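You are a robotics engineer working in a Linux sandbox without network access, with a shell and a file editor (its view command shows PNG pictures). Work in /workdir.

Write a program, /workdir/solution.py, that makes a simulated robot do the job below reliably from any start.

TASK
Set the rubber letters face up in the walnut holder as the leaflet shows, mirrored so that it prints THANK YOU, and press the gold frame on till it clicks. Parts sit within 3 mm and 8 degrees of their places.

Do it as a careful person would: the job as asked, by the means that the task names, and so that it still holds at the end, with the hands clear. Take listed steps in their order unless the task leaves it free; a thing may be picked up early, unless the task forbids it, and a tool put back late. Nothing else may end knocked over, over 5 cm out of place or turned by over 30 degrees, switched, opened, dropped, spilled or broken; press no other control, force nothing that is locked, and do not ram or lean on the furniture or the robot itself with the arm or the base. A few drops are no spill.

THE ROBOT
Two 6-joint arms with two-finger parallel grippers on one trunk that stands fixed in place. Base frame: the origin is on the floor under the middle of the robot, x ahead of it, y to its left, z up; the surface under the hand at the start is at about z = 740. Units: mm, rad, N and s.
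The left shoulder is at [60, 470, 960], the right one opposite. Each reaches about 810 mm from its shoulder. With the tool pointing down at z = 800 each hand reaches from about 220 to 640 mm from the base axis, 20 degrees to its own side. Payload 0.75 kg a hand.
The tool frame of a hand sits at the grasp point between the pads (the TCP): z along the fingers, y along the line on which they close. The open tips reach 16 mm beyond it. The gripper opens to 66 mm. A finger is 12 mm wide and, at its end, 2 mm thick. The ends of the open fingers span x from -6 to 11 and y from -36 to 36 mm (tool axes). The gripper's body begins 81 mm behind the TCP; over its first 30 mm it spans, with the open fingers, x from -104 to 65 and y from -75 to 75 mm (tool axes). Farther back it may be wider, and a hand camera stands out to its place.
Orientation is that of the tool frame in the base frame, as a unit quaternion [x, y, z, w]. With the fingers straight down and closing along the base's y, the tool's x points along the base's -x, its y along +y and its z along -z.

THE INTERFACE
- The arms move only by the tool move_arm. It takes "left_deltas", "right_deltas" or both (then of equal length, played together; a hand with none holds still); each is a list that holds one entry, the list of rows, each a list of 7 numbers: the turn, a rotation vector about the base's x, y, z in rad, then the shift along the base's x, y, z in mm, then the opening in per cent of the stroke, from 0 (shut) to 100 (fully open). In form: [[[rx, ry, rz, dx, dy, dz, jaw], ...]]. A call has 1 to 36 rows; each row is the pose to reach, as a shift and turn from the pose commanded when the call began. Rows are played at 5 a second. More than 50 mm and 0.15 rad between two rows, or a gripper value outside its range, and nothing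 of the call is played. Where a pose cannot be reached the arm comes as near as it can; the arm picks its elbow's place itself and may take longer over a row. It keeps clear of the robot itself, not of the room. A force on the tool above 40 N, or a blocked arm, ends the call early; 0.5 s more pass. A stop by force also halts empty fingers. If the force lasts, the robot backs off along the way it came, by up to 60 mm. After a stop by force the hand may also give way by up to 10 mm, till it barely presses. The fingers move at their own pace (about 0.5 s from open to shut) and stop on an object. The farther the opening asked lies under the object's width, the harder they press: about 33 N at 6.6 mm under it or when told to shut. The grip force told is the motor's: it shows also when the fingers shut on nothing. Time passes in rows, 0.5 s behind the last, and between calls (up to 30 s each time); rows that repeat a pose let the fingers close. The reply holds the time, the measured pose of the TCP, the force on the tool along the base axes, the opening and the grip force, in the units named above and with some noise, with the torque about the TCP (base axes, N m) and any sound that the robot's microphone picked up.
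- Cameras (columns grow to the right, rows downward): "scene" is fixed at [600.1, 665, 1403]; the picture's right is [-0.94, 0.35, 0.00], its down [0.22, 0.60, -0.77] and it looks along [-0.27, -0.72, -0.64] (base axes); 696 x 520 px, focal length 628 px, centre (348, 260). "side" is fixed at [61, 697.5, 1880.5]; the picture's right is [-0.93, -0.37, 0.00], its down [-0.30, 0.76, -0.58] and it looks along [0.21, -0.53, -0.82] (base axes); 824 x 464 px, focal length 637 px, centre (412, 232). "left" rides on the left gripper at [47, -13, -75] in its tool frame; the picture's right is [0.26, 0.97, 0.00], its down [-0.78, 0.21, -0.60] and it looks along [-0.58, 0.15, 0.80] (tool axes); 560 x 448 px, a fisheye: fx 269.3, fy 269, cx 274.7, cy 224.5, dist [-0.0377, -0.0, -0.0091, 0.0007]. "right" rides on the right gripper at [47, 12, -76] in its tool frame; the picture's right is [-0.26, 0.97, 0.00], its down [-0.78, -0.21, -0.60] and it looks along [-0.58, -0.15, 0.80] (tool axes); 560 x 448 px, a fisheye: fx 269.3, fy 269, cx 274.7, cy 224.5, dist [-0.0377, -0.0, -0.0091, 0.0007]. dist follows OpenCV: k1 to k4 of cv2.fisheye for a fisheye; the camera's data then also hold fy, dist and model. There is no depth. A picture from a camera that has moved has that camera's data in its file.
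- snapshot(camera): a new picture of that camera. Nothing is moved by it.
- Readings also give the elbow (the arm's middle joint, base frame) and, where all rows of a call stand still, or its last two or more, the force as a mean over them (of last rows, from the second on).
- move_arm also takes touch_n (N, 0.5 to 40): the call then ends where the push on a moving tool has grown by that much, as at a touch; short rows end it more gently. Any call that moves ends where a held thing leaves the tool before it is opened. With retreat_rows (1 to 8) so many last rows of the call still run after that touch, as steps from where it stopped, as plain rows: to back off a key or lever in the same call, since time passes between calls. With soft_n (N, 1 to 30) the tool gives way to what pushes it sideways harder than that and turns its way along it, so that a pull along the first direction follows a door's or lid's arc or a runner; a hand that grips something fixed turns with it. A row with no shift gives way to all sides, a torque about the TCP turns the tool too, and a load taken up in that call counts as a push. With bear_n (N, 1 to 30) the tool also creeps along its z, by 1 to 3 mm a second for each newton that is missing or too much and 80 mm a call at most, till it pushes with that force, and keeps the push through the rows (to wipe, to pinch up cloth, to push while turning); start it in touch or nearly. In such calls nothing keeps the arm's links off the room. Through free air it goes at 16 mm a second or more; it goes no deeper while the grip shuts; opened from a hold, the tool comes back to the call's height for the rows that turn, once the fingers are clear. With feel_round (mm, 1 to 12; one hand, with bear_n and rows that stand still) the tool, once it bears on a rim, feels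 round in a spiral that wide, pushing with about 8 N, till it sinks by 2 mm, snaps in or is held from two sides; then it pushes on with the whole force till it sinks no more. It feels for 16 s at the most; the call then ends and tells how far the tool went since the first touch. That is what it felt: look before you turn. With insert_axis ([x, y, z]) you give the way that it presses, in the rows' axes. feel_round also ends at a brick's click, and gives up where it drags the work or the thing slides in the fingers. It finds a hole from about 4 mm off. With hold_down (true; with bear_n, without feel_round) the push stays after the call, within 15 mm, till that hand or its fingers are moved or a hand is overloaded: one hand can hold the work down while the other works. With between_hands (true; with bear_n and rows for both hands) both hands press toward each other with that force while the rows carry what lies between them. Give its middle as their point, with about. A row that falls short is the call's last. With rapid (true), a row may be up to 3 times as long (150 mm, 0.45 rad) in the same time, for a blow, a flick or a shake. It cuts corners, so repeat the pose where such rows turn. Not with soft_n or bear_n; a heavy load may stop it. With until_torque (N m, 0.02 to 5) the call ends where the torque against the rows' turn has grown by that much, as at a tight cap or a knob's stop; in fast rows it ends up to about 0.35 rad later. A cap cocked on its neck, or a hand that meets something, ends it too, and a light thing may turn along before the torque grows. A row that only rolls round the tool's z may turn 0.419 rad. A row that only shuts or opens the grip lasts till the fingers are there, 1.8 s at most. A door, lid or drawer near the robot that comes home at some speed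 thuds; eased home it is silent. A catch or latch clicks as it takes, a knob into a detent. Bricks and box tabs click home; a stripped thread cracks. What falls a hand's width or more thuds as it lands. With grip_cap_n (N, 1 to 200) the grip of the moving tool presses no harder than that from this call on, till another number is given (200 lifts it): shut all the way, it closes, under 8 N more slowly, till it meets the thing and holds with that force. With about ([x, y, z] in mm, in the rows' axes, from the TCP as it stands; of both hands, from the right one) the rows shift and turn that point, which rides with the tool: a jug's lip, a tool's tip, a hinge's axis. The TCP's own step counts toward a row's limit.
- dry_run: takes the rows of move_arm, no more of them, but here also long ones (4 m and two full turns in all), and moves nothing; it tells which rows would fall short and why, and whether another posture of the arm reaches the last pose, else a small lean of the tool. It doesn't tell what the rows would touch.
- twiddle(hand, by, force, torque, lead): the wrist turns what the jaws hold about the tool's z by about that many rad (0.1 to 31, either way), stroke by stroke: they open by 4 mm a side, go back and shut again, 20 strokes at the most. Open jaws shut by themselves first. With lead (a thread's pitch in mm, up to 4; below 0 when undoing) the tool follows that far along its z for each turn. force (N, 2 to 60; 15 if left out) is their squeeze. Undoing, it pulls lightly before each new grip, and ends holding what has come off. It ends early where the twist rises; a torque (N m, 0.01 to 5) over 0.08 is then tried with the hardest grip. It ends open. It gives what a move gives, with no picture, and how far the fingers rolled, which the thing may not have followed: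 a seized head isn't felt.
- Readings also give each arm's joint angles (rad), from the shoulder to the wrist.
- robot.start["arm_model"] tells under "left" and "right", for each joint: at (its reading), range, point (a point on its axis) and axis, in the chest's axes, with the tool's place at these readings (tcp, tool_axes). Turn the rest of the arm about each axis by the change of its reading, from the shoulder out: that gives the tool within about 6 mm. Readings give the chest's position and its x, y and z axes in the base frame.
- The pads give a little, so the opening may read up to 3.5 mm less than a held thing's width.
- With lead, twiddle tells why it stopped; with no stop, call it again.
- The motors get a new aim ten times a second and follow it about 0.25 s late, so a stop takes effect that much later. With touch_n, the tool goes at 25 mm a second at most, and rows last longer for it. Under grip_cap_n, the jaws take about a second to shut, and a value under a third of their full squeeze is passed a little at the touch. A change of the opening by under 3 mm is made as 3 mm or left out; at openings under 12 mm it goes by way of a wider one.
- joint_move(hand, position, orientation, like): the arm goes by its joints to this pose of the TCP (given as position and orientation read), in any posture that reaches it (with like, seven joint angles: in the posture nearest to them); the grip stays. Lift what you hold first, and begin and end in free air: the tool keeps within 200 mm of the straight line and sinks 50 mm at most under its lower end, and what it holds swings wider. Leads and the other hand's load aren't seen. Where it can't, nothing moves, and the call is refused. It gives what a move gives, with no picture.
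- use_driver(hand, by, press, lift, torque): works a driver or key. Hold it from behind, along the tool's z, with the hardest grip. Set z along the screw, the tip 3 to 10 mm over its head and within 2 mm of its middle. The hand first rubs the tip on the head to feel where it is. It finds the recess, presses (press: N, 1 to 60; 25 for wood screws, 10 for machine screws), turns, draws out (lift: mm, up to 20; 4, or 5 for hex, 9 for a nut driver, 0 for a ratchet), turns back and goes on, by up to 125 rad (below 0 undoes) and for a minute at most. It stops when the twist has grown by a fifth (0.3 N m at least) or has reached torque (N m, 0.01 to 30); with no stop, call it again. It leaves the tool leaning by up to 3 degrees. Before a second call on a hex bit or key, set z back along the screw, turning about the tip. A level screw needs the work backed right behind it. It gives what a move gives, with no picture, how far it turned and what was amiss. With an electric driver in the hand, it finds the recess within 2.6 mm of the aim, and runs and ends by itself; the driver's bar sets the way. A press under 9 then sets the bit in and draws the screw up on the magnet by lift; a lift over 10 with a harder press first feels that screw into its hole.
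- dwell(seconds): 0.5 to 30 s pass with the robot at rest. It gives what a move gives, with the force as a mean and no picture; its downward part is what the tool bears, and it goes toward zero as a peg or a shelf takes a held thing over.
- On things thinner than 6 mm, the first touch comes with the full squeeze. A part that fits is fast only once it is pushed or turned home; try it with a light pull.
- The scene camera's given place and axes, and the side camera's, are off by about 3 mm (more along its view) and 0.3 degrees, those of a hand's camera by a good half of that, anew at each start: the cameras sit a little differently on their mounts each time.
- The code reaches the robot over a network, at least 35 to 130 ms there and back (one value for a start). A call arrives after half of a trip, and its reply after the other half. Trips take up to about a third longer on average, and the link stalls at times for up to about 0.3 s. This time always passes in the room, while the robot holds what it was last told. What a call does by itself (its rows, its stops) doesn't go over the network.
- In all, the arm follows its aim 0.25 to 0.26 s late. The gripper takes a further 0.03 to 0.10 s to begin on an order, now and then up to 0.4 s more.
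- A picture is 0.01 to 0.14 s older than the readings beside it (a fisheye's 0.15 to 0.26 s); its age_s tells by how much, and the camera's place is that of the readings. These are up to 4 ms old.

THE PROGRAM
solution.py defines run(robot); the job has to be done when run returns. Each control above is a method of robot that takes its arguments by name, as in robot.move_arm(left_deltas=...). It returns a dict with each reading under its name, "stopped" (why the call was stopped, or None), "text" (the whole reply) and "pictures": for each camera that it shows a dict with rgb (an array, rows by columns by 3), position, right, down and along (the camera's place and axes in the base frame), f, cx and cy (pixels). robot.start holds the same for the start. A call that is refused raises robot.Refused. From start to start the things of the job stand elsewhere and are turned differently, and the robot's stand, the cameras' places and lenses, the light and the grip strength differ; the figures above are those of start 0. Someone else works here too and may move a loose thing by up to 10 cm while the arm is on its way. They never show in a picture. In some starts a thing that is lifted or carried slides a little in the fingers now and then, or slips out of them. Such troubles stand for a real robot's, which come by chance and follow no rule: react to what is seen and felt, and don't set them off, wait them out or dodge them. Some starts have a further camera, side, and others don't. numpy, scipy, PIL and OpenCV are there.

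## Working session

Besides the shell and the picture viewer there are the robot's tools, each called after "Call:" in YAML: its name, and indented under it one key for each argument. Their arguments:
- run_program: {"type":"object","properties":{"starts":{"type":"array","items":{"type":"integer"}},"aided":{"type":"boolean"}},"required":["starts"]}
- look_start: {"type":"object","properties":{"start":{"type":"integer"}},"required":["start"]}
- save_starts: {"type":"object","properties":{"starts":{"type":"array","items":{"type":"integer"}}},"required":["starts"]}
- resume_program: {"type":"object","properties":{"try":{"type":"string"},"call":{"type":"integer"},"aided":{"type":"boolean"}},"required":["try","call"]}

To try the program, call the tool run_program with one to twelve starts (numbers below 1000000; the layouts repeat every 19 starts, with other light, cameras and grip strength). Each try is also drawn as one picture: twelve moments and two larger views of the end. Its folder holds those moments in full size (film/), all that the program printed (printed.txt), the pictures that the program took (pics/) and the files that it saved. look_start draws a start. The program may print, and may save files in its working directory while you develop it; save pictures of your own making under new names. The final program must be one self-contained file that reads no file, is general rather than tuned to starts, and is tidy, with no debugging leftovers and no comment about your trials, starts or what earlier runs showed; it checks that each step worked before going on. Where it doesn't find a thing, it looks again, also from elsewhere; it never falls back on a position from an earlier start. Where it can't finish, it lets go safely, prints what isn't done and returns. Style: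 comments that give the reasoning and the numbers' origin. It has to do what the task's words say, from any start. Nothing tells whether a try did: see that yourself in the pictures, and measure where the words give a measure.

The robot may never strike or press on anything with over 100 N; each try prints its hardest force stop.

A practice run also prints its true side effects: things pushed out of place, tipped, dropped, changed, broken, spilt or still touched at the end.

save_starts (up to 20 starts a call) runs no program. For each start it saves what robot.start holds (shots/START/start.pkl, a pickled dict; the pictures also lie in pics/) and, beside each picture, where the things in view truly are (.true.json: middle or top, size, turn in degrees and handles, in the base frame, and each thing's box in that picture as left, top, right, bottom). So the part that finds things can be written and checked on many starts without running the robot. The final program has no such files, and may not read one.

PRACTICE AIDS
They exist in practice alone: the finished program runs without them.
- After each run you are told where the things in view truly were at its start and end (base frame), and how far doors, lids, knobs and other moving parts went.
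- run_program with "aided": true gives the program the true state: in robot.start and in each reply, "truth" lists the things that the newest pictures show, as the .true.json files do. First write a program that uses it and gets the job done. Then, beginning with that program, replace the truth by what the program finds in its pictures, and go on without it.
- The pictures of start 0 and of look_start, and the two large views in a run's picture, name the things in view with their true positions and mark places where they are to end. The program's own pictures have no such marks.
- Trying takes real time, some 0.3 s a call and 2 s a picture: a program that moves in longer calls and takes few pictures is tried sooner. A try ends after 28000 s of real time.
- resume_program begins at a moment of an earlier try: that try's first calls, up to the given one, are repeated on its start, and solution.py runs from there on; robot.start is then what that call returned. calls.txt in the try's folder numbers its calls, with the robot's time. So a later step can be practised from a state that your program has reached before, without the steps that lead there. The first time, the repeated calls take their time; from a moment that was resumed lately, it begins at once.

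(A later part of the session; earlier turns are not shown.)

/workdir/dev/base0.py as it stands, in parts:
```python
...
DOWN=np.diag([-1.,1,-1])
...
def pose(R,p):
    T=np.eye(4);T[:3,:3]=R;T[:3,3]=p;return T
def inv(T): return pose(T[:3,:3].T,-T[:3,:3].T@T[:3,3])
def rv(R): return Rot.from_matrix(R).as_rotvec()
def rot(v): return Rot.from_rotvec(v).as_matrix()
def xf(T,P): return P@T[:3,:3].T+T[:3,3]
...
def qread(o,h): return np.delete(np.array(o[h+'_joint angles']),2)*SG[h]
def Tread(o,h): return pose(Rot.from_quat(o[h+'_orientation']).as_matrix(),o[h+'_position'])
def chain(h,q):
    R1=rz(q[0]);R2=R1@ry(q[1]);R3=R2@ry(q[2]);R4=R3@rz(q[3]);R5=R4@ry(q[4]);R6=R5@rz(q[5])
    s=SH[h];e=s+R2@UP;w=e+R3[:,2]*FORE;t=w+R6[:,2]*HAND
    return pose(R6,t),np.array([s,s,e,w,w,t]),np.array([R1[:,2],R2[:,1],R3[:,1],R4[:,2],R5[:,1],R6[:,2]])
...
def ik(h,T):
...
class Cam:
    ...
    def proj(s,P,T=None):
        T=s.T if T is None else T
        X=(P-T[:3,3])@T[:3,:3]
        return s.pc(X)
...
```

```bash
cd /workdir/dev; cat > f0.py <<'EOF'
from base0 import *
for st in (7,):
    S,log=pickle.load(open(f'../runs/004_start{st}/log.pkl','rb'))
    for h in ('left','right'):
        prev=ik(h,Tread(S,h)); t=0
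        for e in log:
            if e[0]=='move':
              if e[1]==h:
                qs=[ik(h,T) for T in e[2]]
                qc=qs[-1]; qm=qread(e[3],h); Tm=Tread(e[3],h);Tc=e[2][-1]
                print(h[0],len(qs),round(e[3]['time']-t,1),(Tm[:3,3]-Tc[:3,3]).round(1),(rv(Tm[:3,:3]@Tc[:3,:3].T)/D).round(1),np.sign(qc-prev).astype(int),((qm-qc)*1000).round().astype(int),qc.round(1), [l for l in e[3]['text'].split('\n') if not l.startswith(('left','right','chest','time'))])
                prev=qc
              t=e[3]['time']
EOF
python3 f0.py
```

```text
l 4 1.4 [ 0.1 -3.7  0.7] [0.2 0.6 0. ] [ 1 -1  1  1 -1  1] [-10  14 -18  -2  15  -8] [-0.5 -0.3  2.   0.   1.4 -0.5] []
l 11 2.8 [-2.8  6.4  0. ] [0.1 1.2 0.3] [-1  1 -1 -1 -1  1] [  7 -17  29 -16   1   5] [-1.   0.6  1.1 -0.   1.4  0.2] []
l 7 2.0 [ -4.9   1.6 -14.3] [1.6 2.6 0. ] [ 1 -1  1 -1 -1  1] [  2  39 -15 -19  27  10] [-0.9  0.5  1.4 -0.   1.2  1. ] []
l 10 2.6 [ -0.    0.9 -10.8] [2.  2.2 0.1] [-1 -1  1  1  1  1] [  4  43 -26  -7  35   7] [-0.9  0.3  1.6 -0.   1.2  2.1] []
l 6 1.8 [-1.   4.3  0.6] [ 0.6  1.4 -0.2] [-1  1 -1  1  1 -1] [  8   3  -7 -12  28  16] [-0.9  0.7  1.   0.   1.4  1.5] []
l 11 2.8 [-0.7  4.   0.3] [1.5 0.9 0.4] [-1 -1 -1 -1  1  1] [  3   8 -15  -2  35  -4] [-1.1  0.7  1.   0.   1.4  2.6] []
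l 18 4.2 [ -3.3   2.1 -15.6] [ 1.2  2.2 -0.4] [ 1 -1  1 -1 -1 -1] [  4  33  -3 -16   9  17] [-0.9  0.6  1.2 -0.   1.3  0.5] []
l 1 0.8 [ -3.3   2.2 -15.6] [ 1.2  2.2 -0.4] [0 0 0 0 0 0] [  4  31  -1 -16   9  15] [-0.9  0.6  1.2 -0.   1.3  0.5] []
l 7 2.0 [ -4.2   1.7 -14.9] [1.2 2.7 0.2] [ 1 -1  1  1 -1  1] [  2  37 -11 -19  23   8] [-0.8  0.5  1.3 -0.   1.3  1.2] []
l 14 3.4 [-1.7  4.8  0.5] [1.6 0.9 0.5] [-1  1 -1 -1  1  1] [  2   6  -9   5  34 -10] [-0.9  0.6  1.2 -0.1  1.4  2.7] []
l 18 4.2 [ -0.1   2.4 -11.6] [1.1 1.9 0. ] [-1 -1  1  1 -1 -1] [ 11  29  -6 -19  11  18] [-1.   0.4  1.5  0.   1.2  0.3] []
l 5 1.6 [-0.6  5.6 -0.9] [-0.2  0.8 -0.2] [-1  1 -1  1  1 -1] [  8 -18  33 -12 -10  15] [-1.   0.7  1.   0.   1.4 -0. ] []
l 14 3.4 [-0.8  3.6 -1.6] [ 1.  -0.6  0. ] [-1  1 -1 -1  1 -1] [-4 -6 16 16  0 -4] [-1.1  0.8  0.8  0.   1.5 -1.8] []
l 5 1.6 [ -2.6   0.8 -22.2] [ 3.   0.6 -0.3] [ 1 -1  1 -1  1 -1] [ -9  50 -18  16  19  -2] [-1.   0.8  0.8  0.   1.5 -2.1] []
l 15 3.7 [-0.3  4.2 -0.7] [-0.   0.3  0.5] [-1  1 -1 -1  1  1] [  4 -31  63  -3 -30  -3] [-1.2  1.   0.5 -0.   1.6 -0.4] []
l 10 2.6 [ -4.6   2.  -19.1] [ 1.9  0.9 -0.5] [ 1 -1  1  1 -1 -1] [-6 31  9  5 -4  2] [-0.9  0.7  1.  -0.   1.4 -1.2] []
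l 18 4.2 [-1.5  5.2 -0.9] [0.3 1.4 0.6] [-1  1 -1 -1  1  1] [  9  -6  15 -17  11   2] [-1.   0.9  0.8 -0.   1.5  1.2] []
l 2 0.9 [-1.5  5.  -0.8] [0.2 1.5 0.5] [0 0 0 0 0 0] [  9  -6  14 -17  11   5] [-1.   0.9  0.8 -0.   1.5  1.2] []
l 14 3.5 [ -1.8   1.8 -12.5] [ 1.   1.3 -0.1] [ 1 -1  1  1 -1 -1] [  3  22   2 -17   1  16] [-0.9  0.3  1.8  0.2  0.6 -0.4] []
l 15 3.6 [-0.5  5.5  0.3] [ 1.2 -0.6 -0. ] [-1  1 -1 -1  1 -1] [ -3 -11  20  19   3  -6] [-1.1  0.8  1.  -0.   1.3 -2.1] []
l 7 2.0 [-4.5  3.  -8.9] [2.3 0.9 0.2] [ 1 -1  1 -1 -1  1] [-10  16   2  23   5 -31] [-0.7  0.4  1.7 -0.5  1.1 -1.3] []
l 18 4.2 [-0.8  4.3  0. ] [-0.2  1.   0.6] [-1  1 -1  1  1  1] [ 10  -9  17 -16   1   5] [-0.9  0.6  1.2 -0.   1.3  0.3] []
l 18 4.2 [ -2.8   2.2 -12. ] [ 2.3  0.9 -0.3] [ 1 -1  1 -1 -1 -1] [ -7  24  -1  20   9 -13] [-0.8  0.4  1.6 -0.3  1.2 -1.6] []
l 1 0.7 [ -2.7   2.1 -12. ] [ 2.   0.8 -0.2] [0 0 0 0 0 0] [ -7  24  -1  20   8 -13] [-0.8  0.4  1.6 -0.3  1.2 -1.6] []
l 17 4.1 [-1.9  4.9  0.2] [-0.2  0.7  0.3] [-1  1 -1  1  1  1] [  6 -18  31 -12 -11   4] [-1.1  0.7  1.2 -0.   1.2  0. ] []
l 3 1.2 [-4.1  5.8 -0.2] [-0.1  0.7 -0.4] [ 1  1 -1 -1  1 -1] [  2 -26  49 -12 -18  11] [-1.1  0.8  1.  -0.   1.4  0. ] []
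l 11 2.8 [ 1.5 -0.2 -0.1] [-0.2  0.2 -0.6] [ 1 -1  1  1  1 -1] [ 6  6 -7 -5  3 18] [-0.5 -0.3  2.   0.   1.4 -0.5] []
r 7 1.9 [-1.2  0.5  4.9] [0.  0.3 0.1] [-1 -1  1  1 -1 -1] [  1   0 -18   5  24  -3] [ 0.5 -0.3  2.  -0.   1.4  0.5] []
r 10 2.5 [ 1.5 -3.7  3.2] [ 0.3  0.8 -0.3] [ 1  1 -1  1 -1 -1] [-12  -9   4  16   8 -13] [ 1.   0.5  1.3 -0.   1.3 -0.1] []
r 18 4.2 [-4.7 -1.8  2.1] [-2.1  1.6 -0.4] [-1  1 -1 -1 -1 -1] [  6  14 -36  -1  66   7] [ 0.9  0.6  1.3 -0.1  1.2 -2.5] []
r 1 0.8 [-4.5 -1.7  2.2] [-2.   1.5 -0.4] [0 0 0 0 0 0] [  6  14 -38  -1  66   7] [ 0.9  0.6  1.3 -0.1  1.2 -2.5] []
r 5 1.6 [-2.1 -0.1  4.5] [-2.   0.4 -0.1] [-1  1 -1  1  1 -1] [  9  11 -34 -16  53  13] [ 0.9  0.6  1.3  0.   1.2 -2.9] []
r 18 4.2 [ 0.3 -2.8  3.7] [-0.1  1.3  0.1] [ 1  1 -1 -1  1  1] [-11  -3  -6  19  23 -18] [ 1.1  0.7  1.1 -0.   1.3 -0.4] []
r 16 3.8 [ -2.5  -3.  -12. ] [-1.8  0.3  0.3] [-1 -1  1 -1 -1  1] [  6  22   5 -12   2   2] [ 1.   0.6  1.3 -0.1  1.2  1.4] []
r 18 4.2 [-0.5 -1.3  2. ] [-0.5  1.8 -0.2] [ 1  1 -1  1  1 -1] [ -9  18 -39  21  47  -7] [ 1.   0.8  0.9  0.   1.4 -1.1] []
r 1 0.8 [-0.4 -1.3  2.1] [-0.5  1.8 -0.2] [0 0 0 0 0 0] [ -9  18 -41  21  47  -7] [ 1.   0.8  0.9  0.   1.4 -1.1] []
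r 9 2.4 [ -2.9  -0.4 -10.7] [-0.8  2.1  1.1] [-1 -1  1  1 -1  1] [ -5  27 -11  31  26 -39] [ 0.9  0.4  1.6  0.3  0.7 -0.6] []
r 18 4.4 [ 0.3 -2.6  1.7] [-2.4  0.7 -0.2] [ 1  1 -1 -1  1 -1] [  1  35 -77  -9  82   7] [ 1.1  0.9  0.8  0.   1.4 -2.6] []
r 4 1.3 [-0.3 -1.6  1.5] [-2.1  0.3 -0.4] [ 1  1 -1 -1  1 -1] [  3  42 -82 -10  78   9] [ 1.1  0.9  0.7 -0.   1.5 -2.9] []
r 5 1.6 [ -2.6  -1.3 -15.4] [-3.4  2.1  0.3] [-1 -1  1 -1 -1  1] [  4  58 -60   2  72  -9] [ 1.   0.7  1.2 -0.1  1.1 -2.6] []
r 14 3.5 [-1.1  2.2 -4.7] [-1.1  2.5  0.5] [-1 -1  1  1  1  1] [ -4  36 -36  19  47 -16] [ 0.8  0.3  1.6 -0.   1.2 -1.2] []
r 7 2.0 [0.2 0.1 8.3] [0.8 1.  0. ] [ 1  1  1  1 -1  1] [-11 -14 -11  28  25 -26] [ 0.9  0.4  1.7  0.   1.  -0.5] []
r 6 1.8 [-2.8 -1.1  3.7] [-0.2  1.9 -0.1] [-1  1 -1 -1  1 -1] [ -7   2 -14  24  36 -15] [ 0.9  0.6  1.4 -0.   1.2 -1. ] []
r 10 2.6 [-0.  -1.8  1.4] [-1.6  1.7 -0.6] [ 1  1 -1  1  1 -1] [  -6   70 -141   12  109    5] [ 1.1  1.   0.6 -0.   1.5 -1.9] []
r 8 2.2 [ -2.    0.4 -14.9] [-2.   3.1  0.9] [-1 -1  1  1 -1  1] [ -1  65 -65   9  65   6] [ 0.8  0.7  1.   0.4  1.4 -1.6] []
r 8 2.2 [-2.3  0.5 -9.3] [-1.   2.9  0.3] [-1 -1  1 -1 -1  1] [ -5  39 -32  23  42 -18] [ 0.8  0.5  1.4 -0.   1.3 -0.9] []
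r 11 2.8 [-0.2 -1.8  2.8] [-1.5  1.5 -0.6] [ 1  1 -1  1  1 -1] [ -4  19 -44   7  59   3] [ 1.   0.7  1.1 -0.   1.4 -2. ] []
r 12 3.0 [-2.9 -2.3 -7.2] [-1.   2.3  0.8] [-1 -1  1  1 -1  1] [ -8  24 -16  24  35 -33] [ 0.9  0.4  1.7  0.1  0.9 -0.8] []
r 4 1.4 [-0.5 -3.5 -3.7] [-0.5  1.8 -0. ] [ 1 -1  1 -1  1  1] [-13  12  -7  23  19 -27] [ 0.9  0.4  1.8 -0.   1.  -0.4] []
r 7 2.0 [ -4.6  -4.2 -12.4] [-1.3  2.2  0.8] [-1 -1 -1  1 -1  1] [ -7  22   3  27  19 -38] [ 0.8  0.3  1.7  0.   0.7 -0.1] []
r 13 3.2 [-0.2 -1.5  1.6] [-0.5 -0.9  0.1] [ 1  1 -1 -1  1  1] [  5  -9  14 -17  -6   3] [1.  0.9 0.7 0.  1.6 1.5] []
r 5 1.6 [ -2.8  -2.9 -11.7] [-1.9  0.2  0.6] [-1 -1  1 -1 -1  1] [  8  23   0 -17   7   3] [ 1.   0.6  1.4 -0.   1.2  1.6] []
r 10 2.6 [-2.1  0.1  2.6] [ 0.2  0.2 -0. ] [-1  1 -1  1  1 -1] [ 2 -7  6  5  3 -1] [0.9 0.7 1.1 0.  1.4 0.4] []
r 9 2.4 [3.1 3.7 4.4] [ 0.5 -0.   0.1] [-1 -1  1 -1  1  1] [  1  11 -26   7  11  -4] [ 0.5 -0.3  2.  -0.   1.4  0.5] []
```

```bash
cd /workdir/dev; cat > f1.py <<'EOF'
from base0 import *
from scipy.optimize import least_squares
def grav(h,q):
    T,P,A=chain(h,q)
    g=np.array([0,0,-1.]); e=P[2];w=P[3];s=P[0]
    pts=[(s+e)/2,(e+w)/2,w+T[:3,2]*80]
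    out=np.zeros((3,6))
    for i,(p,last) in enumerate(zip(pts,(2,3,6))):
        for j in range(last): out[i,j]=np.cross(p-P[j],g)@A[j]/1000
    return out
for st in (12,7,17,2):
    S,log=pickle.load(open(f'../runs/004_start{st}/log.pkl','rb'))
    for h in ('left','right'):
        mv=[e for e in log if e[0]=='move' and e[1]==h]
        T0=Tread(S,h)
        def res(x,ret=False):
            def corr(T): return ik(h,pose(T[:3,:3]@rot(x[3:6]/1000),T[:3,3]+x[:3]))
            qm=ik(h,T0); out=[]
            for e in mv:
                for T in e[2]:
                    qc=corr(T)
                    if qc is None: qc=ik(h,T)
                    c=qc
                    qm=np.clip(qm,c-abs(x[6:12])/1000,c+abs(x[6:12])/1000)
                G=grav(h,qm)[2]
                m=qread(e[3],h)
                out.append((m-qm)*1000-x[12:18]-np.r_[0,x[18],x[19],x[20],x[20],0]*G)
                qm=qm
            out=np.array(out)
            return out if ret else np.r_[out.ravel(),x[12:18]*0.5,x[18:]*0.01]
        r=least_squares(res,np.r_[np.zeros(6),np.ones(6)*8,np.zeros(9)],loss='soft_l1',f_scale=3,max_nfev=15)
        x=r.x
        print(st,h,'dp',x[:3].round(1),'dR',x[3:6].round(1),'(start',(rv(T0[:3,:3].T@DOWN)*1000).round(1),') fr',x[6:12].round(1),'off',x[12:18].round(1),'g',x[18:].round(1),'res',res(x,True).std(0).round(1))
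EOF
python3 f1.py
```

```text
12 left dp [0.3 2.5 9.5] dR [ 17.6 -11.7  -0.4] (start [12. -8.  0.] ) fr [ 3.  18.6  3.5  0.9  1.3  4.5] off [ -2.2 -20.9   2.3  -0.3   0.5  -0. ] g [ 95.3   0.7 141.4] res [1.9 3.3 5.8 3.9 4.2 4.9]
12 right dp [-1.   0.1  9.4] dR [-14.2 -15.6  -1. ] (start [-6. -8.  6.] ) fr [ 2.9 21.4  7.   2.5  1.7  3.9] off [ -1.4 -11.7   2.4   0.2  -3.2  -0. ] g [78.6 15.  95.5] res [1.7 3.2 4.6 1.7 3.6 2.2]
7 left dp [-2.4  0.5  9. ] dR [  9.3 -13.9   4.7] (start [ 6. -8. -2.] ) fr [ 2.7 24.1 11.7  1.5  5.   5.4] off [ 3.6 -7.6 -0.2 -1.2 -4.1  0. ] g [72.1 19.8 37.1] res [2.6 3.6 5.7 2.2 3.4 3.3]
7 right dp [0.8 0.8 9.6] dR [-17.4 -14.2  -0.1] (start [-12. -10.   2.] ) fr [ 2.4 18.7  6.5  1.5  2.9  4.4] off [  0.9 -14.2   3.5  -0.6   1.9   0. ] g [75.1  3.6 27.2] res [1.7 3.2 3.4 2.7 3.2 3. ]
17 left dp [-1.4  0.1 10.9] dR [ 17.5 -11.5   1.5] (start [12. -6. -2.] ) fr [ 2.3 19.4  7.3  2.4  2.4  3.9] off [ 1.7  0.9  0.9  1.1 -8.3  0. ] g [ 57.   27.2 104. ] res [1.3 3.8 6.7 2.9 4.4 3.4]
17 right dp [-0.4  0.9  9.5] dR [-15.9 -11.8  -2.2] (start [-10.  -6.   0.] ) fr [ 2.4 21.1  6.9  1.8  1.2  3.6] off [-2.  -2.  -4.3 -0.1 -2.1 -0. ] g [ 55.6  40.6 107.5] res [1.1 2.6 4.9 2.5 4.8 2.6]
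2 left dp [ 0.  -0.2 10.9] dR [18.1 -9.5 -0.7] (start [10. -8. -2.] ) fr [ 2.2 20.8  6.8  1.5  3.   4.3] off [-0.2 -9.2 -1.   0.4 -3.1  0. ] g [ 72.6  21.  109.3] res [1.5 2.7 3.8 2.1 3.5 3.2]
2 right dp [-1.8 -0.5  8.6] dR [-11.  -12.7  -2.5] (start [ -6. -10.   2.] ) fr [ 3.2 19.6  9.6  1.8  3.8  4.4] off [-1.6 -4.5 -1.5 -0.6 -6.6 -0. ] g [65.6 33.6 64.8] res [2.  3.8 4.  1.7 3.6 2.9]
```

```bash
cd /workdir/dev; cat > v0.py <<'EOF'
from base0 import *
import sys
S,log=pickle.load(open(f'../runs/004_start{sys.argv[1]}/log.pkl','rb'))
H=[t for t in S['truth'] if 'holder' in t['name']][0]['centre']
sn=[e for e in log if e[0]=='snap']
ims=[]
for e in sn[int(sys.argv[2])::4][:12]:
    c=Cam(e[2]); im=c.rgb[:,:,::-1].copy()
    for (a,b,z) in [(22,112,780),(120,270,750)]:
        C=np.array([[-a,-b],[a,-b],[a,b],[-a,b],[-a,-b]])+H[:2]
        P=np.concatenate([np.linspace(p,q,40) for p,q in zip(C,C[1:])]);P=np.c_[P,np.full(len(P),z)]
        for u in c.proj(P): cv2.circle(im,tuple(u.round().astype(int).tolist()),1,(0,255,0),-1)
    ims.append(cv2.resize(im,None,fx=0.75,fy=0.75,interpolation=cv2.INTER_AREA))
while len(ims)<12: ims.append(ims[0]*0)
cv2.imwrite('/tmp/t.png',np.vstack([np.hstack(ims[k:k+4]) for k in (0,4,8)]))
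EOF
python3 v0.py 7 0
```

```text
(no output)
```

View /tmp/t.png

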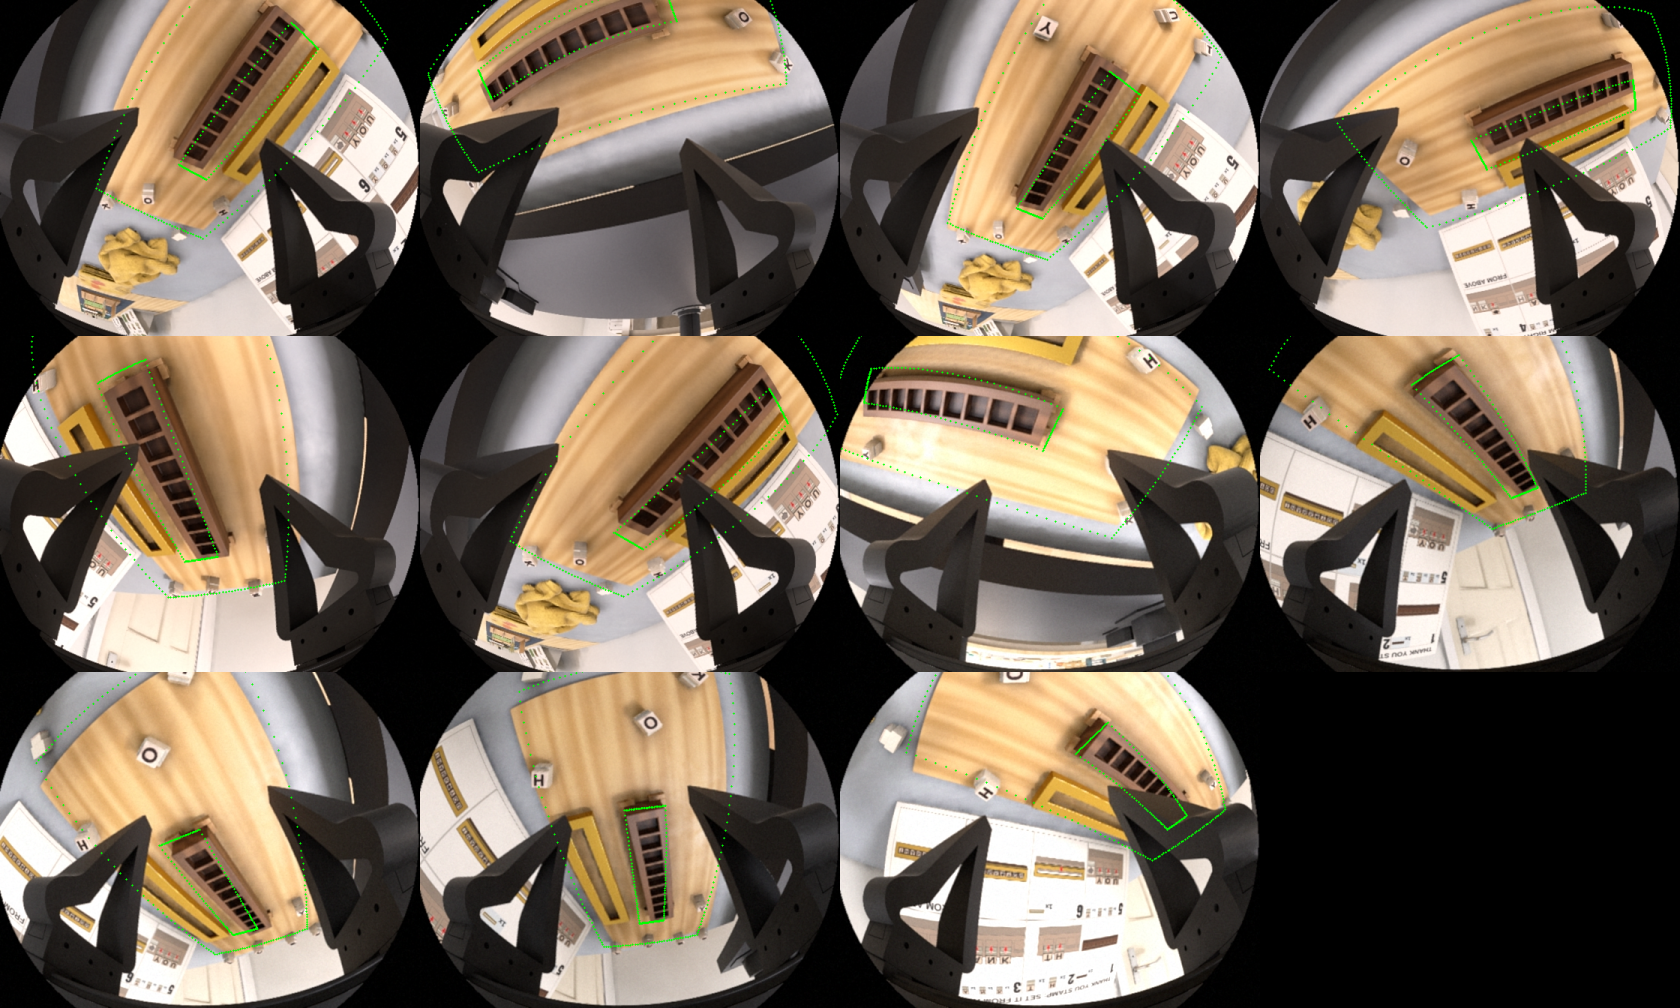

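```bash
cd /workdir/dev; cat > vis0.py <<'EOF'
from base0 import *
RNG=np.random.default_rng(0)
# colour features on log-rgb
FEAT=np.array([[1/3,1/3,1/3],[1,0,-1],[0,1,-1]],np.float32)
STEP=np.array([0.25,0.25,0.35])
LUM,WARM,GOLD=0,1,2
def sample(img,uv):
    sh=uv.shape[:-1]; m=uv.reshape(-1,2).astype(np.float32); n=len(m)
    w=1024; pad=(-n)%w
    m=np.concatenate([m,np.zeros((pad,2),np.float32)]).reshape(-1,w,2)
    o=cv2.remap(img,m,None,cv2.INTER_LINEAR,borderMode=cv2.BORDER_CONSTANT)
    return o.reshape(n+pad,-1)[:n].reshape(*sh,-1)
class View(Cam):
    def __init__(s,c):
        super().__init__(c)
        rgb=s.rgb.astype(np.float32); s.log=np.log(rgb+10); s.feat=s.log@FEAT.T
        h,w=rgb.shape[:2]; s.ok=np.ones((h,w),np.uint8)
        if s.k is not None:
            v,u=np.mgrid[:h,:w]; s.ok[np.hypot(u-s.c[0],v-s.c[1])>272]=0
            b=cv2.GaussianBlur(s.feat,(0,0),1.5)
            dark=((b[...,0]<np.log(100))&(b[...,1]<0.22)).astype(np.uint8)
            dark=cv2.morphologyEx(dark,cv2.MORPH_OPEN,np.ones((7,7),np.uint8)); dark[:150]=0
            s.ok[cv2.dilate(dark,np.ones((9,9),np.uint8))>0]=0
        s.ok[:3]=0;s.ok[-3:]=0;s.ok[:,:3]=0;s.ok[:,-3:]=0
        s.g={}
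    def grad(s,sig):
        if sig not in s.g:
            b=cv2.GaussianBlur(s.feat,(0,0),1.0)
            gx=cv2.Sobel(b,-1,1,0)/8*3.5/STEP.astype(np.float32);gy=cv2.Sobel(b,-1,0,1)/8*3.5/STEP.astype(np.float32)
            m=np.hypot(gx,gy)+1e-6; k=m/(1+m*m)*s.ok[...,None]
            g=np.stack([gx*k,gy*k],-1)
            s.g[sig]=[cv2.GaussianBlur(np.ascontiguousarray(g[:,:,i]),(0,0),sig)*np.hypot(1,sig/1.8) for i in range(len(FEAT))]
        return s.g[sig]
def line(a,b,side,kind,w,step,trim=1.5,tag=0):
    a=np.array(a,float);b=np.array(b,float);L=np.linalg.norm(b-a);t=(b-a)/L
    n=max(2,int((L-2*trim)/step)); u=trim+(np.arange(n)+.5)/n*(L-2*trim)
    return np.c_[a+u[:,None]*t,np.tile(np.r_[t,side,kind,w,tag],(n,1))]
def box_edges(lo,hi,eye,kind,sign,step,crease=0.,tag=0):
    lo=np.array(lo,float);hi=np.array(hi,float);c=np.array([lo,hi]);out=[]
    for ax in range(3):
        i,j=(ax+1)%3,(ax+2)%3
        for a in (0,1):
            for b in (0,1):
                vi=(eye[i]-c[a,i])*(2*a-1)>0;vj=(eye[j]-c[b,j])*(2*b-1)>0
                p=np.zeros(3);p[i]=c[a,i];p[j]=c[b,j];q=p.copy();p[ax]=lo[ax];q[ax]=hi[ax]
                n=np.zeros(3);n[i]=2*a-1;n[j]=2*b-1
                if vi!=vj: out.append(line(p,q,n*sign,kind,1,step,tag=tag+(p[2]==lo[2])))
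                elif vi and crease and ax!=2:
                    n[2]=0; out.append(line(p,q,-n,LUM,crease,step,tag=tag+2))
    return np.concatenate(out)
def hidden(P,eye,boxes):
    hit=np.zeros(len(P),bool)
    for T,half in boxes:
        a=(P-T[:3,3])@T[:3,:3];d=(eye-P)@T[:3,:3]+1e-9
        t1=(-half-a)/d;t2=(half-a)/d
        hit|=np.minimum(np.maximum(t1,t2).min(1),1)>np.maximum(np.minimum(t1,t2).max(1),0)
    return hit
def linearise(view,E,T,pivot):
    P=xf(T,E[:,:3]);u=view.proj(P)
    J3=np.stack([view.proj(P+d*0.01)-u for d in np.eye(3)],-1)/0.01
    t=np.einsum('nij,nj->ni',J3,E[:,3:6]@T[:3,:3].T);o=np.einsum('nij,nj->ni',J3,E[:,6:9]@T[:3,:3].T)
    n=np.c_[t[:,1],-t[:,0]];n/=np.linalg.norm(n,axis=1,keepdims=True)+1e-9;n*=np.sign((n*o).sum(1))[:,None]
    J=np.concatenate([J3,np.cross((P-pivot)[:,None,:],J3)],-1)
    front=(P-view.T[:3,3])@view.T[:3,2]>1
    return u,n,J,front
def moved(T,d,pivot):
    R=rot(d[3:]);return pose(R,pivot+d[:3]-R@pivot)@T
def offset(T,T0,pivot):
    M=T@inv(T0);return np.r_[xf(M,pivot)-pivot,rv(M[:3,:3])]
def search(view,edges,T0,pivot,cov,scales=(8,5,3,2),count=1200):
    info=np.linalg.inv(cov);X=np.zeros((1,6));T=T0
    for k,sig in enumerate(scales):
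        E=edges(T);u,n,J,front=linearise(view,E,T,pivot)
        h,w=view.ok.shape
        m=front&(u[:,0]>-20)&(u[:,0]<w+20)&(u[:,1]>-20)&(u[:,1]<h+20)
        idx=np.flatnonzero(m); wt=E[idx,10]*np.minimum(1,np.sqrt(np.abs(np.linalg.det(J[idx,:,:3]@J[idx,:,:3].transpose(0,2,1))))**.5)
        if len(idx)>300: s_=RNG.choice(len(idx),300,replace=False,p=wt/wt.sum()); idx=idx[s_]; wt=np.ones(300)*wt.sum()/300
        u,n,J,kind=u[idx],n[idx],J[idx],E[idx,9].astype(int)
        d0=offset(T,T0,pivot)
        Jn=np.einsum('ni,nij->nj',n,J);M=Jn.T@Jn/len(Jn)
        G=view.grad(sig)
        def score(X):
            S=np.zeros(len(X))
            for c in np.unique(kind):
                i=kind==c
                uv=u[i]+((X-d0)@J[i].reshape(-1,6).T).reshape(len(X),-1,2)
                S+=np.maximum((sample(G[c],uv)*n[i]).sum(-1),0)@wt[i]
            return S-1.0*np.einsum('ni,ij,nj->n',X,info,X)
        for rep in range(3):
            C=cov if k==0 and rep==0 else np.linalg.inv(info*2+M/(sig*(0.8,0.8,0.4)[rep])**2)
            N=count*2 if k==0 and rep==0 else count//2
            X=np.r_[X,X[RNG.integers(len(X),size=N)]+RNG.multivariate_normal(np.zeros(6),C,N)]
            S=score(X);o=np.argsort(-S)[:20];X=X[o]
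        T=moved(T0,X[0],pivot)
    return T,S.max()/wt.sum()
def measure(view,u,n,kind,reach):
    t=np.arange(-reach-1.5,reach+1.6,0.5);tg=np.c_[-n[:,1],n[:,0]]
    uv=u[:,None,None]+t[None,:,None,None]*n[:,None,None]+np.array([-1.2,0,1.2])[None,None,:,None]*tg[:,None,None]
    prof=sample(view.rgb.astype(np.float32),uv).mean(2)
    f=np.einsum('ntc,nc->nt',np.log(prof+10),FEAT[kind])
    g=(f[:,4:]-f[:,:-4])/STEP[kind][:,None]
    lg=np.linalg.norm(prof[:,4:]-prof[:,:-4],axis=-1)
    t=t[2:-2]
    pk=(lg[:,1:-1]>=lg[:,:-2])&(lg[:,1:-1]>lg[:,2:])
    val=np.where(pk,np.tanh(g[:,1:-1]*1.5)*np.exp(-0.5*(t[1:-1]/reach)**2),-1)
    i=val.argmax(1)+1;r=np.arange(len(u))
    a,b,c=lg[r,i-1],lg[r,i],lg[r,i+1]
    off=t[i]+0.25*(a-c)/np.minimum(a-2*b+c,-1e-6)
    good=(val.max(1)>0.15)&(sample(view.ok.astype(np.float32),u+n*off[:,None])[:,0]>0.99)
    return np.where(good,off,0),np.where(good,np.tanh(g[r,i]*1.5),0)
def refine(view,edges,T,T0,pivot,cov,reaches=(4,3,2,2)):
    info=np.linalg.inv(cov)
    for reach in reaches:
        E=edges(T);u,n,J,front=linearise(view,E,T,pivot)
        m=front&(sample(view.ok.astype(np.float32),u)[:,0]>0.99)
        E,u,n,J=E[m],u[m],n[m],J[m]
        off,q=measure(view,u,n,E[:,9].astype(int),reach)
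        A=np.einsum('ni,nij->nj',n,J);d0=offset(T,T0,pivot);d=np.zeros(6)
        for it in range(5):
            r=off-A@d;w=q*E[:,10]/(1+(r/(0.3*reach))**2)**2
            H=(A.T*w)@A+info
            d=np.linalg.solve(H,(A.T*w)@off-info@d0)
        T=moved(T,d,pivot)
    return T,np.linalg.inv(H),dict(E=E,u=u,n=n,r=r,q=q,w=w,off=off)
GEO=dict(pitch=23.,px=19.,py=25.)
def scene_edges(eye,boxes=()):
    E=[box_edges([-22,-112,750],[22,112,780],eye,LUM,1,4,0.5,tag=0),box_edges([-120,-270,740],[120,270,750],eye,WARM,-1,8,tag=3)]
    a,b=GEO['py']/2,GEO['px']/2
    for k in range(-4,5):
        y=k*GEO['pitch']
        for s in (-1,1):
            E+=[line([s*a,y-b,780],[s*a,y+b,780],[s,0,0],LUM,0.7,4,tag=100+(k+4)*4+(s>0)),line([-a,y+s*b,780],[a,y+s*b,780],[0,s,0],LUM,0.7,4,tag=102+(k+4)*4+(s>0))]
    E=np.concatenate(E)
    return E[~hidden(E[:,:3],eye,[(pose(np.eye(3),[0,0,765]),np.array([21.9,111.9,14.9]))]+list(boxes))]
def draw(view,info,k=1):
    im=cv2.resize(view.rgb[:,:,::-1],None,fx=k,fy=k,interpolation=cv2.INTER_CUBIC)
    for u,w in zip(info['u'],info['w']): cv2.circle(im,tuple(((u+.5)*k-.5).round().astype(int).tolist()),1,(0,255,0) if w>0.1 else (0,0,255),-1)
    return im
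EOF
cat > v1.py <<'EOF'
from vis0 import *
import sys
out={}
for st in (12,7,17,2):
    S,log=pickle.load(open(f'../runs/004_start{st}/log.pkl','rb'))
    H=[t for t in S['truth'] if 'holder' in t['name']][0]['centre']
    T0=pose(np.eye(3),[H[0],H[1],0]); ims=[];res=[]
    for e in [e for e in log if e[0]=='snap']:
        t=time.time()
        v=View(e[2]); eye=v.T[:3,3]
        fb=[(pose(np.eye(3),[85,0,757]),np.array([25,115,7]))]
        ed=lambda T: scene_edges(xf(inv(T),eye),fb)
        cov=np.diag(np.r_[6,6,6,3*D,3*D,2*D]**2)
        T,sc=search(v,ed,T0,eye,cov)
        T,C,info=refine(v,ed,T,T0,eye,cov)
        Tc=T0@inv(T)@v.T
        d=offset(Tc,v.T,eye)
        res.append(dict(h=e[1],o=e[3],Tread=v.T,Tc=Tc,C=C,info=info,sc=sc,T=T))
        if st==7: print(e[1],'%.2f %.2f'%(sc,(info['w']>0.1).mean()),d[:3].round(1),(d[3:]/D).round(2),np.sqrt(np.diag(C))[:3].round(2),'%.2f'%np.median(abs(info['r'][info['w']>0.1])),round(time.time()-t,2))
        ims.append(cv2.resize(draw(v,info),None,fx=0.75,fy=0.75,interpolation=cv2.INTER_AREA))
    out[st]=res
    print(st,np.array([(r['info']['w']>0.1).mean() for r in res]).round(2))
    ims=ims[::4]+[ims[1]]
    cv2.imwrite(f'/tmp/t{st}.png',np.vstack([np.hstack(ims[k:k+4]) for k in (0,4,8)]))
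pickle.dump(out,open('loc0.pkl','wb'))
EOF
python3 v1.py
```

```text
12 [0.9  0.71 0.83 0.8  0.88 0.85 0.89 0.86 0.81 0.84 0.92 0.7  0.9  0.8  0.93 0.77 0.81 0.87 0.81 0.73 0.78 0.92 0.67 0.85 0.87 0.9  0.78 0.69 0.66 0.71 0.96 0.88 0.91
 0.9  0.83 0.93 0.92 0.85 0.87 0.87 0.71 0.86 0.93 0.76]
left 0.58 0.98 [-4.1 -9.5 -3.8] [ 1.26 -6.3  -3.05] [0.66 0.47 0.34] 0.18 0.18
left 0.56 0.83 [ -1.5 -12.9  -0.1] [ 1.79 -5.46 -4.32] [0.33 0.24 0.24] 0.15 0.19
left 0.46 0.77 [ -4.5 -16.6   2.3] [ 1.71 -4.92 -4.16] [0.63 0.34 0.3 ] 0.12 0.2
left 0.55 0.73 [ -4.3 -15.4   1.4] [ 1.62 -5.37 -2.98] [0.4  0.44 0.32] 0.16 0.18
left 0.41 0.74 [-10.3 -15.8   1.2] [ 0.82 -4.84 -2.79] [1.08 0.45 0.36] 0.16 0.19
left 0.54 0.80 [ -3.2 -10.1  -2.9] [ 2.02 -6.15 -3.69] [0.48 0.28 0.36] 0.09 0.19
left 0.53 0.72 [ -0.7 -13.5   0.8] [ 2.13 -5.3  -3.97] [0.42 0.29 0.34] 0.13 0.18
left 0.54 0.70 [ -8.5 -15.7  -0.1] [ 1.88 -4.74 -3.6 ] [0.36 0.39 0.26] 0.16 0.18
left 0.59 0.92 [-2.2 -9.5 -3.3] [ 1.39 -6.08 -3.99] [0.57 0.37 0.38] 0.16 0.18
left 0.60 0.98 [-4.9 -8.9 -5. ] [ 1.32 -6.29 -3.09] [0.53 0.44 0.31] 0.21 0.19
left 0.57 0.90 [-13.4  -7.7  -6.6] [ 1.15 -6.01 -2.49] [0.58 0.43 0.39] 0.15 0.19
left 0.52 0.88 [-13.6  -9.5  -4.7] [ 1.71 -5.76 -2.45] [0.58 0.37 0.36] 0.15 0.19
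left 0.59 0.91 [-6.7 -8.1 -6.3] [ 0.76 -6.05 -1.89] [0.82 0.51 0.45] 0.18 0.19
left 0.49 0.74 [-10.   -6.5  -7.6] [ 2.3  -5.65 -3.54] [0.52 0.29 0.21] 0.16 0.19
left 0.52 0.71 [ -4.8 -14.5   0.3] [ 1.49 -5.74 -2.73] [0.36 0.32 0.27] 0.15 0.19
left 0.48 0.90 [-5.1 -9.1 -1.8] [ 1.74 -5.57 -5.07] [0.65 0.4  0.66] 0.17 0.19
left 0.52 0.90 [-14.6  -9.   -5.1] [ 1.4  -5.69 -3.51] [0.45 0.3  0.28] 0.16 0.2
left 0.34 0.76 [-15.4  -4.5 -10.5] [ 3.32 -4.73 -4.76] [0.54 0.39 0.19] 0.13 0.2
left 0.50 0.70 [-2.3 -9.4 -3.4] [ 1.72 -5.81 -3.47] [0.45 0.33 0.31] 0.14 0.19
left 0.40 0.75 [-13.6  -6.9  -8.4] [ 3.1  -5.05 -3.86] [0.54 0.48 0.27] 0.12 0.2
left 0.61 0.93 [-3.8 -8.8 -5.2] [ 0.73 -5.99 -3.93] [0.54 0.42 0.33] 0.21 0.18
left 0.62 0.95 [-4.5 -9.3 -5.2] [ 0.84 -6.11 -3.34] [0.63 0.43 0.32] 0.20 0.18
right 0.56 0.93 [ 1.6 -5.6  6.9] [-0.89  2.92 -5.07] [0.65 0.43 0.39] 0.13 0.19
right 0.41 0.46 [-19.2  -3.   11.2] [ 0.32 -2.47 -5.21] [0.69 0.67 0.31] 0.20 0.19
right 0.40 0.71 [11.3 -8.8  1.2] [-0.59  3.27 -5.2 ] [0.43 0.49 0.26] 0.21 0.19
right 0.57 0.92 [ 2.6 -8.2  6.2] [-1.09  2.81 -4.95] [0.5  0.32 0.34] 0.14 0.19
right 0.43 0.88 [ 7.  -2.3  5.4] [-0.61  2.72 -5.48] [0.41 0.42 0.28] 0.19 0.19
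right 0.45 0.73 [  4.9 -10.3   4.8] [-0.79  3.17 -4.72] [0.4  0.34 0.31] 0.20 0.19
right 0.46 0.71 [ 1.  -6.7  4.7] [ 0.35  4.67 -4.69] [0.47 0.28 0.48] 0.17 0.18
right 0.46 0.85 [12.7 -8.7  1.3] [-0.97  3.28 -4.65] [0.37 0.38 0.24] 0.16 0.19
right 0.38 0.34 [-11.6   0.5   5.8] [-0.34 -1.3  -4.97] [0.54 0.67 0.39] 0.21 0.19
right 0.51 0.78 [ 2.7 -9.3  4.7] [-0.36  3.2  -5.21] [0.8  0.45 0.39] 0.21 0.18
right 0.48 0.87 [ 0.5 -7.   5.6] [-0.58  2.88 -5.57] [0.57 0.32 0.32] 0.15 0.18
right 0.45 0.76 [ 2.9 -9.6  4.9] [-0.49  3.13 -5.31] [0.45 0.3  0.28] 0.18 0.18
right 0.31 0.52 [-12.3 -11.5   3.2] [-0.75 -1.31 -4.42] [0.44 0.47 0.31] 0.14 0.19
right 0.44 0.58 [6.9 0.8 5.2] [-1.05  4.31 -3.43] [0.45 0.67 0.9 ] 0.15 0.18
right 0.52 0.75 [ 2.7 -8.3  5. ] [-0.25  3.29 -5.08] [0.61 0.34 0.29] 0.14 0.18
right 0.39 0.37 [-21.3  -1.3  11.9] [-1.32 -3.26 -4.3 ] [0.91 0.73 0.51] 0.27 0.18
right 0.46 0.80 [ 0.9 -8.1  5.2] [-0.48  3.44 -5.33] [0.41 0.28 0.29] 0.14 0.18
right 0.48 0.85 [ 0.5 -6.2  5.3] [-0.55  2.64 -5.69] [0.54 0.33 0.36] 0.17 0.17
right 0.36 0.59 [ 0.7 -5.3  3.8] [ 0.74  3.98 -5.24] [0.75 0.64 0.51] 0.14 0.18
right 0.44 0.72 [ 6.6 -2.   5.3] [-0.91  2.84 -4.72] [0.57 0.55 0.35] 0.16 0.18
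right 0.27 0.61 [7.2 8.2 5.1] [-0.57  2.81 -5.27] [0.58 0.72 0.36] 0.13 0.17
right 0.37 0.63 [ 1.7 -3.1  6.7] [-0.51  2.76 -5.06] [0.72 0.47 0.33] 0.12 0.18
7 [0.98 0.83 0.77 0.73 0.74 0.8  0.72 0.7  0.92 0.98 0.9  0.88 0.91 0.74 0.71 0.9  0.9  0.76 0.7  0.75 0.93 0.95 0.93 0.46 0.71 0.92 0.88 0.73 0.71 0.85 0.34 0.78 0.87
 0.76 0.52 0.58 0.75 0.37 0.8  0.85 0.59 0.72 0.61 0.63]
17 [0.82 0.72 0.96 0.88 0.84 0.89 0.91 0.92 0.97 0.86 0.83 0.92 0.84 0.8  0.82 0.8  0.8  0.9  0.87 0.76 0.82 0.8  0.88 0.93 0.81 0.78 0.97 0.98 0.94 0.64 0.72 0.96 0.84
 0.8  0.77 0.78 0.83 0.78 0.93 0.79 0.71 0.93 0.77 0.84]
2 [0.9  0.74 0.77 0.84 0.77 0.72 0.78 0.94 0.82 0.71 0.82 0.89 0.85 0.8  0.27 0.92 0.84 0.83 0.81 0.84 0.74 0.78 0.86 0.84 0.52 0.89 0.87 0.82 0.83 0.72 0.8  0.77 0.72
 0.91 0.83 0.85 0.75 0.71 0.95 0.87 0.8  0.83 0.71 0.92]
```

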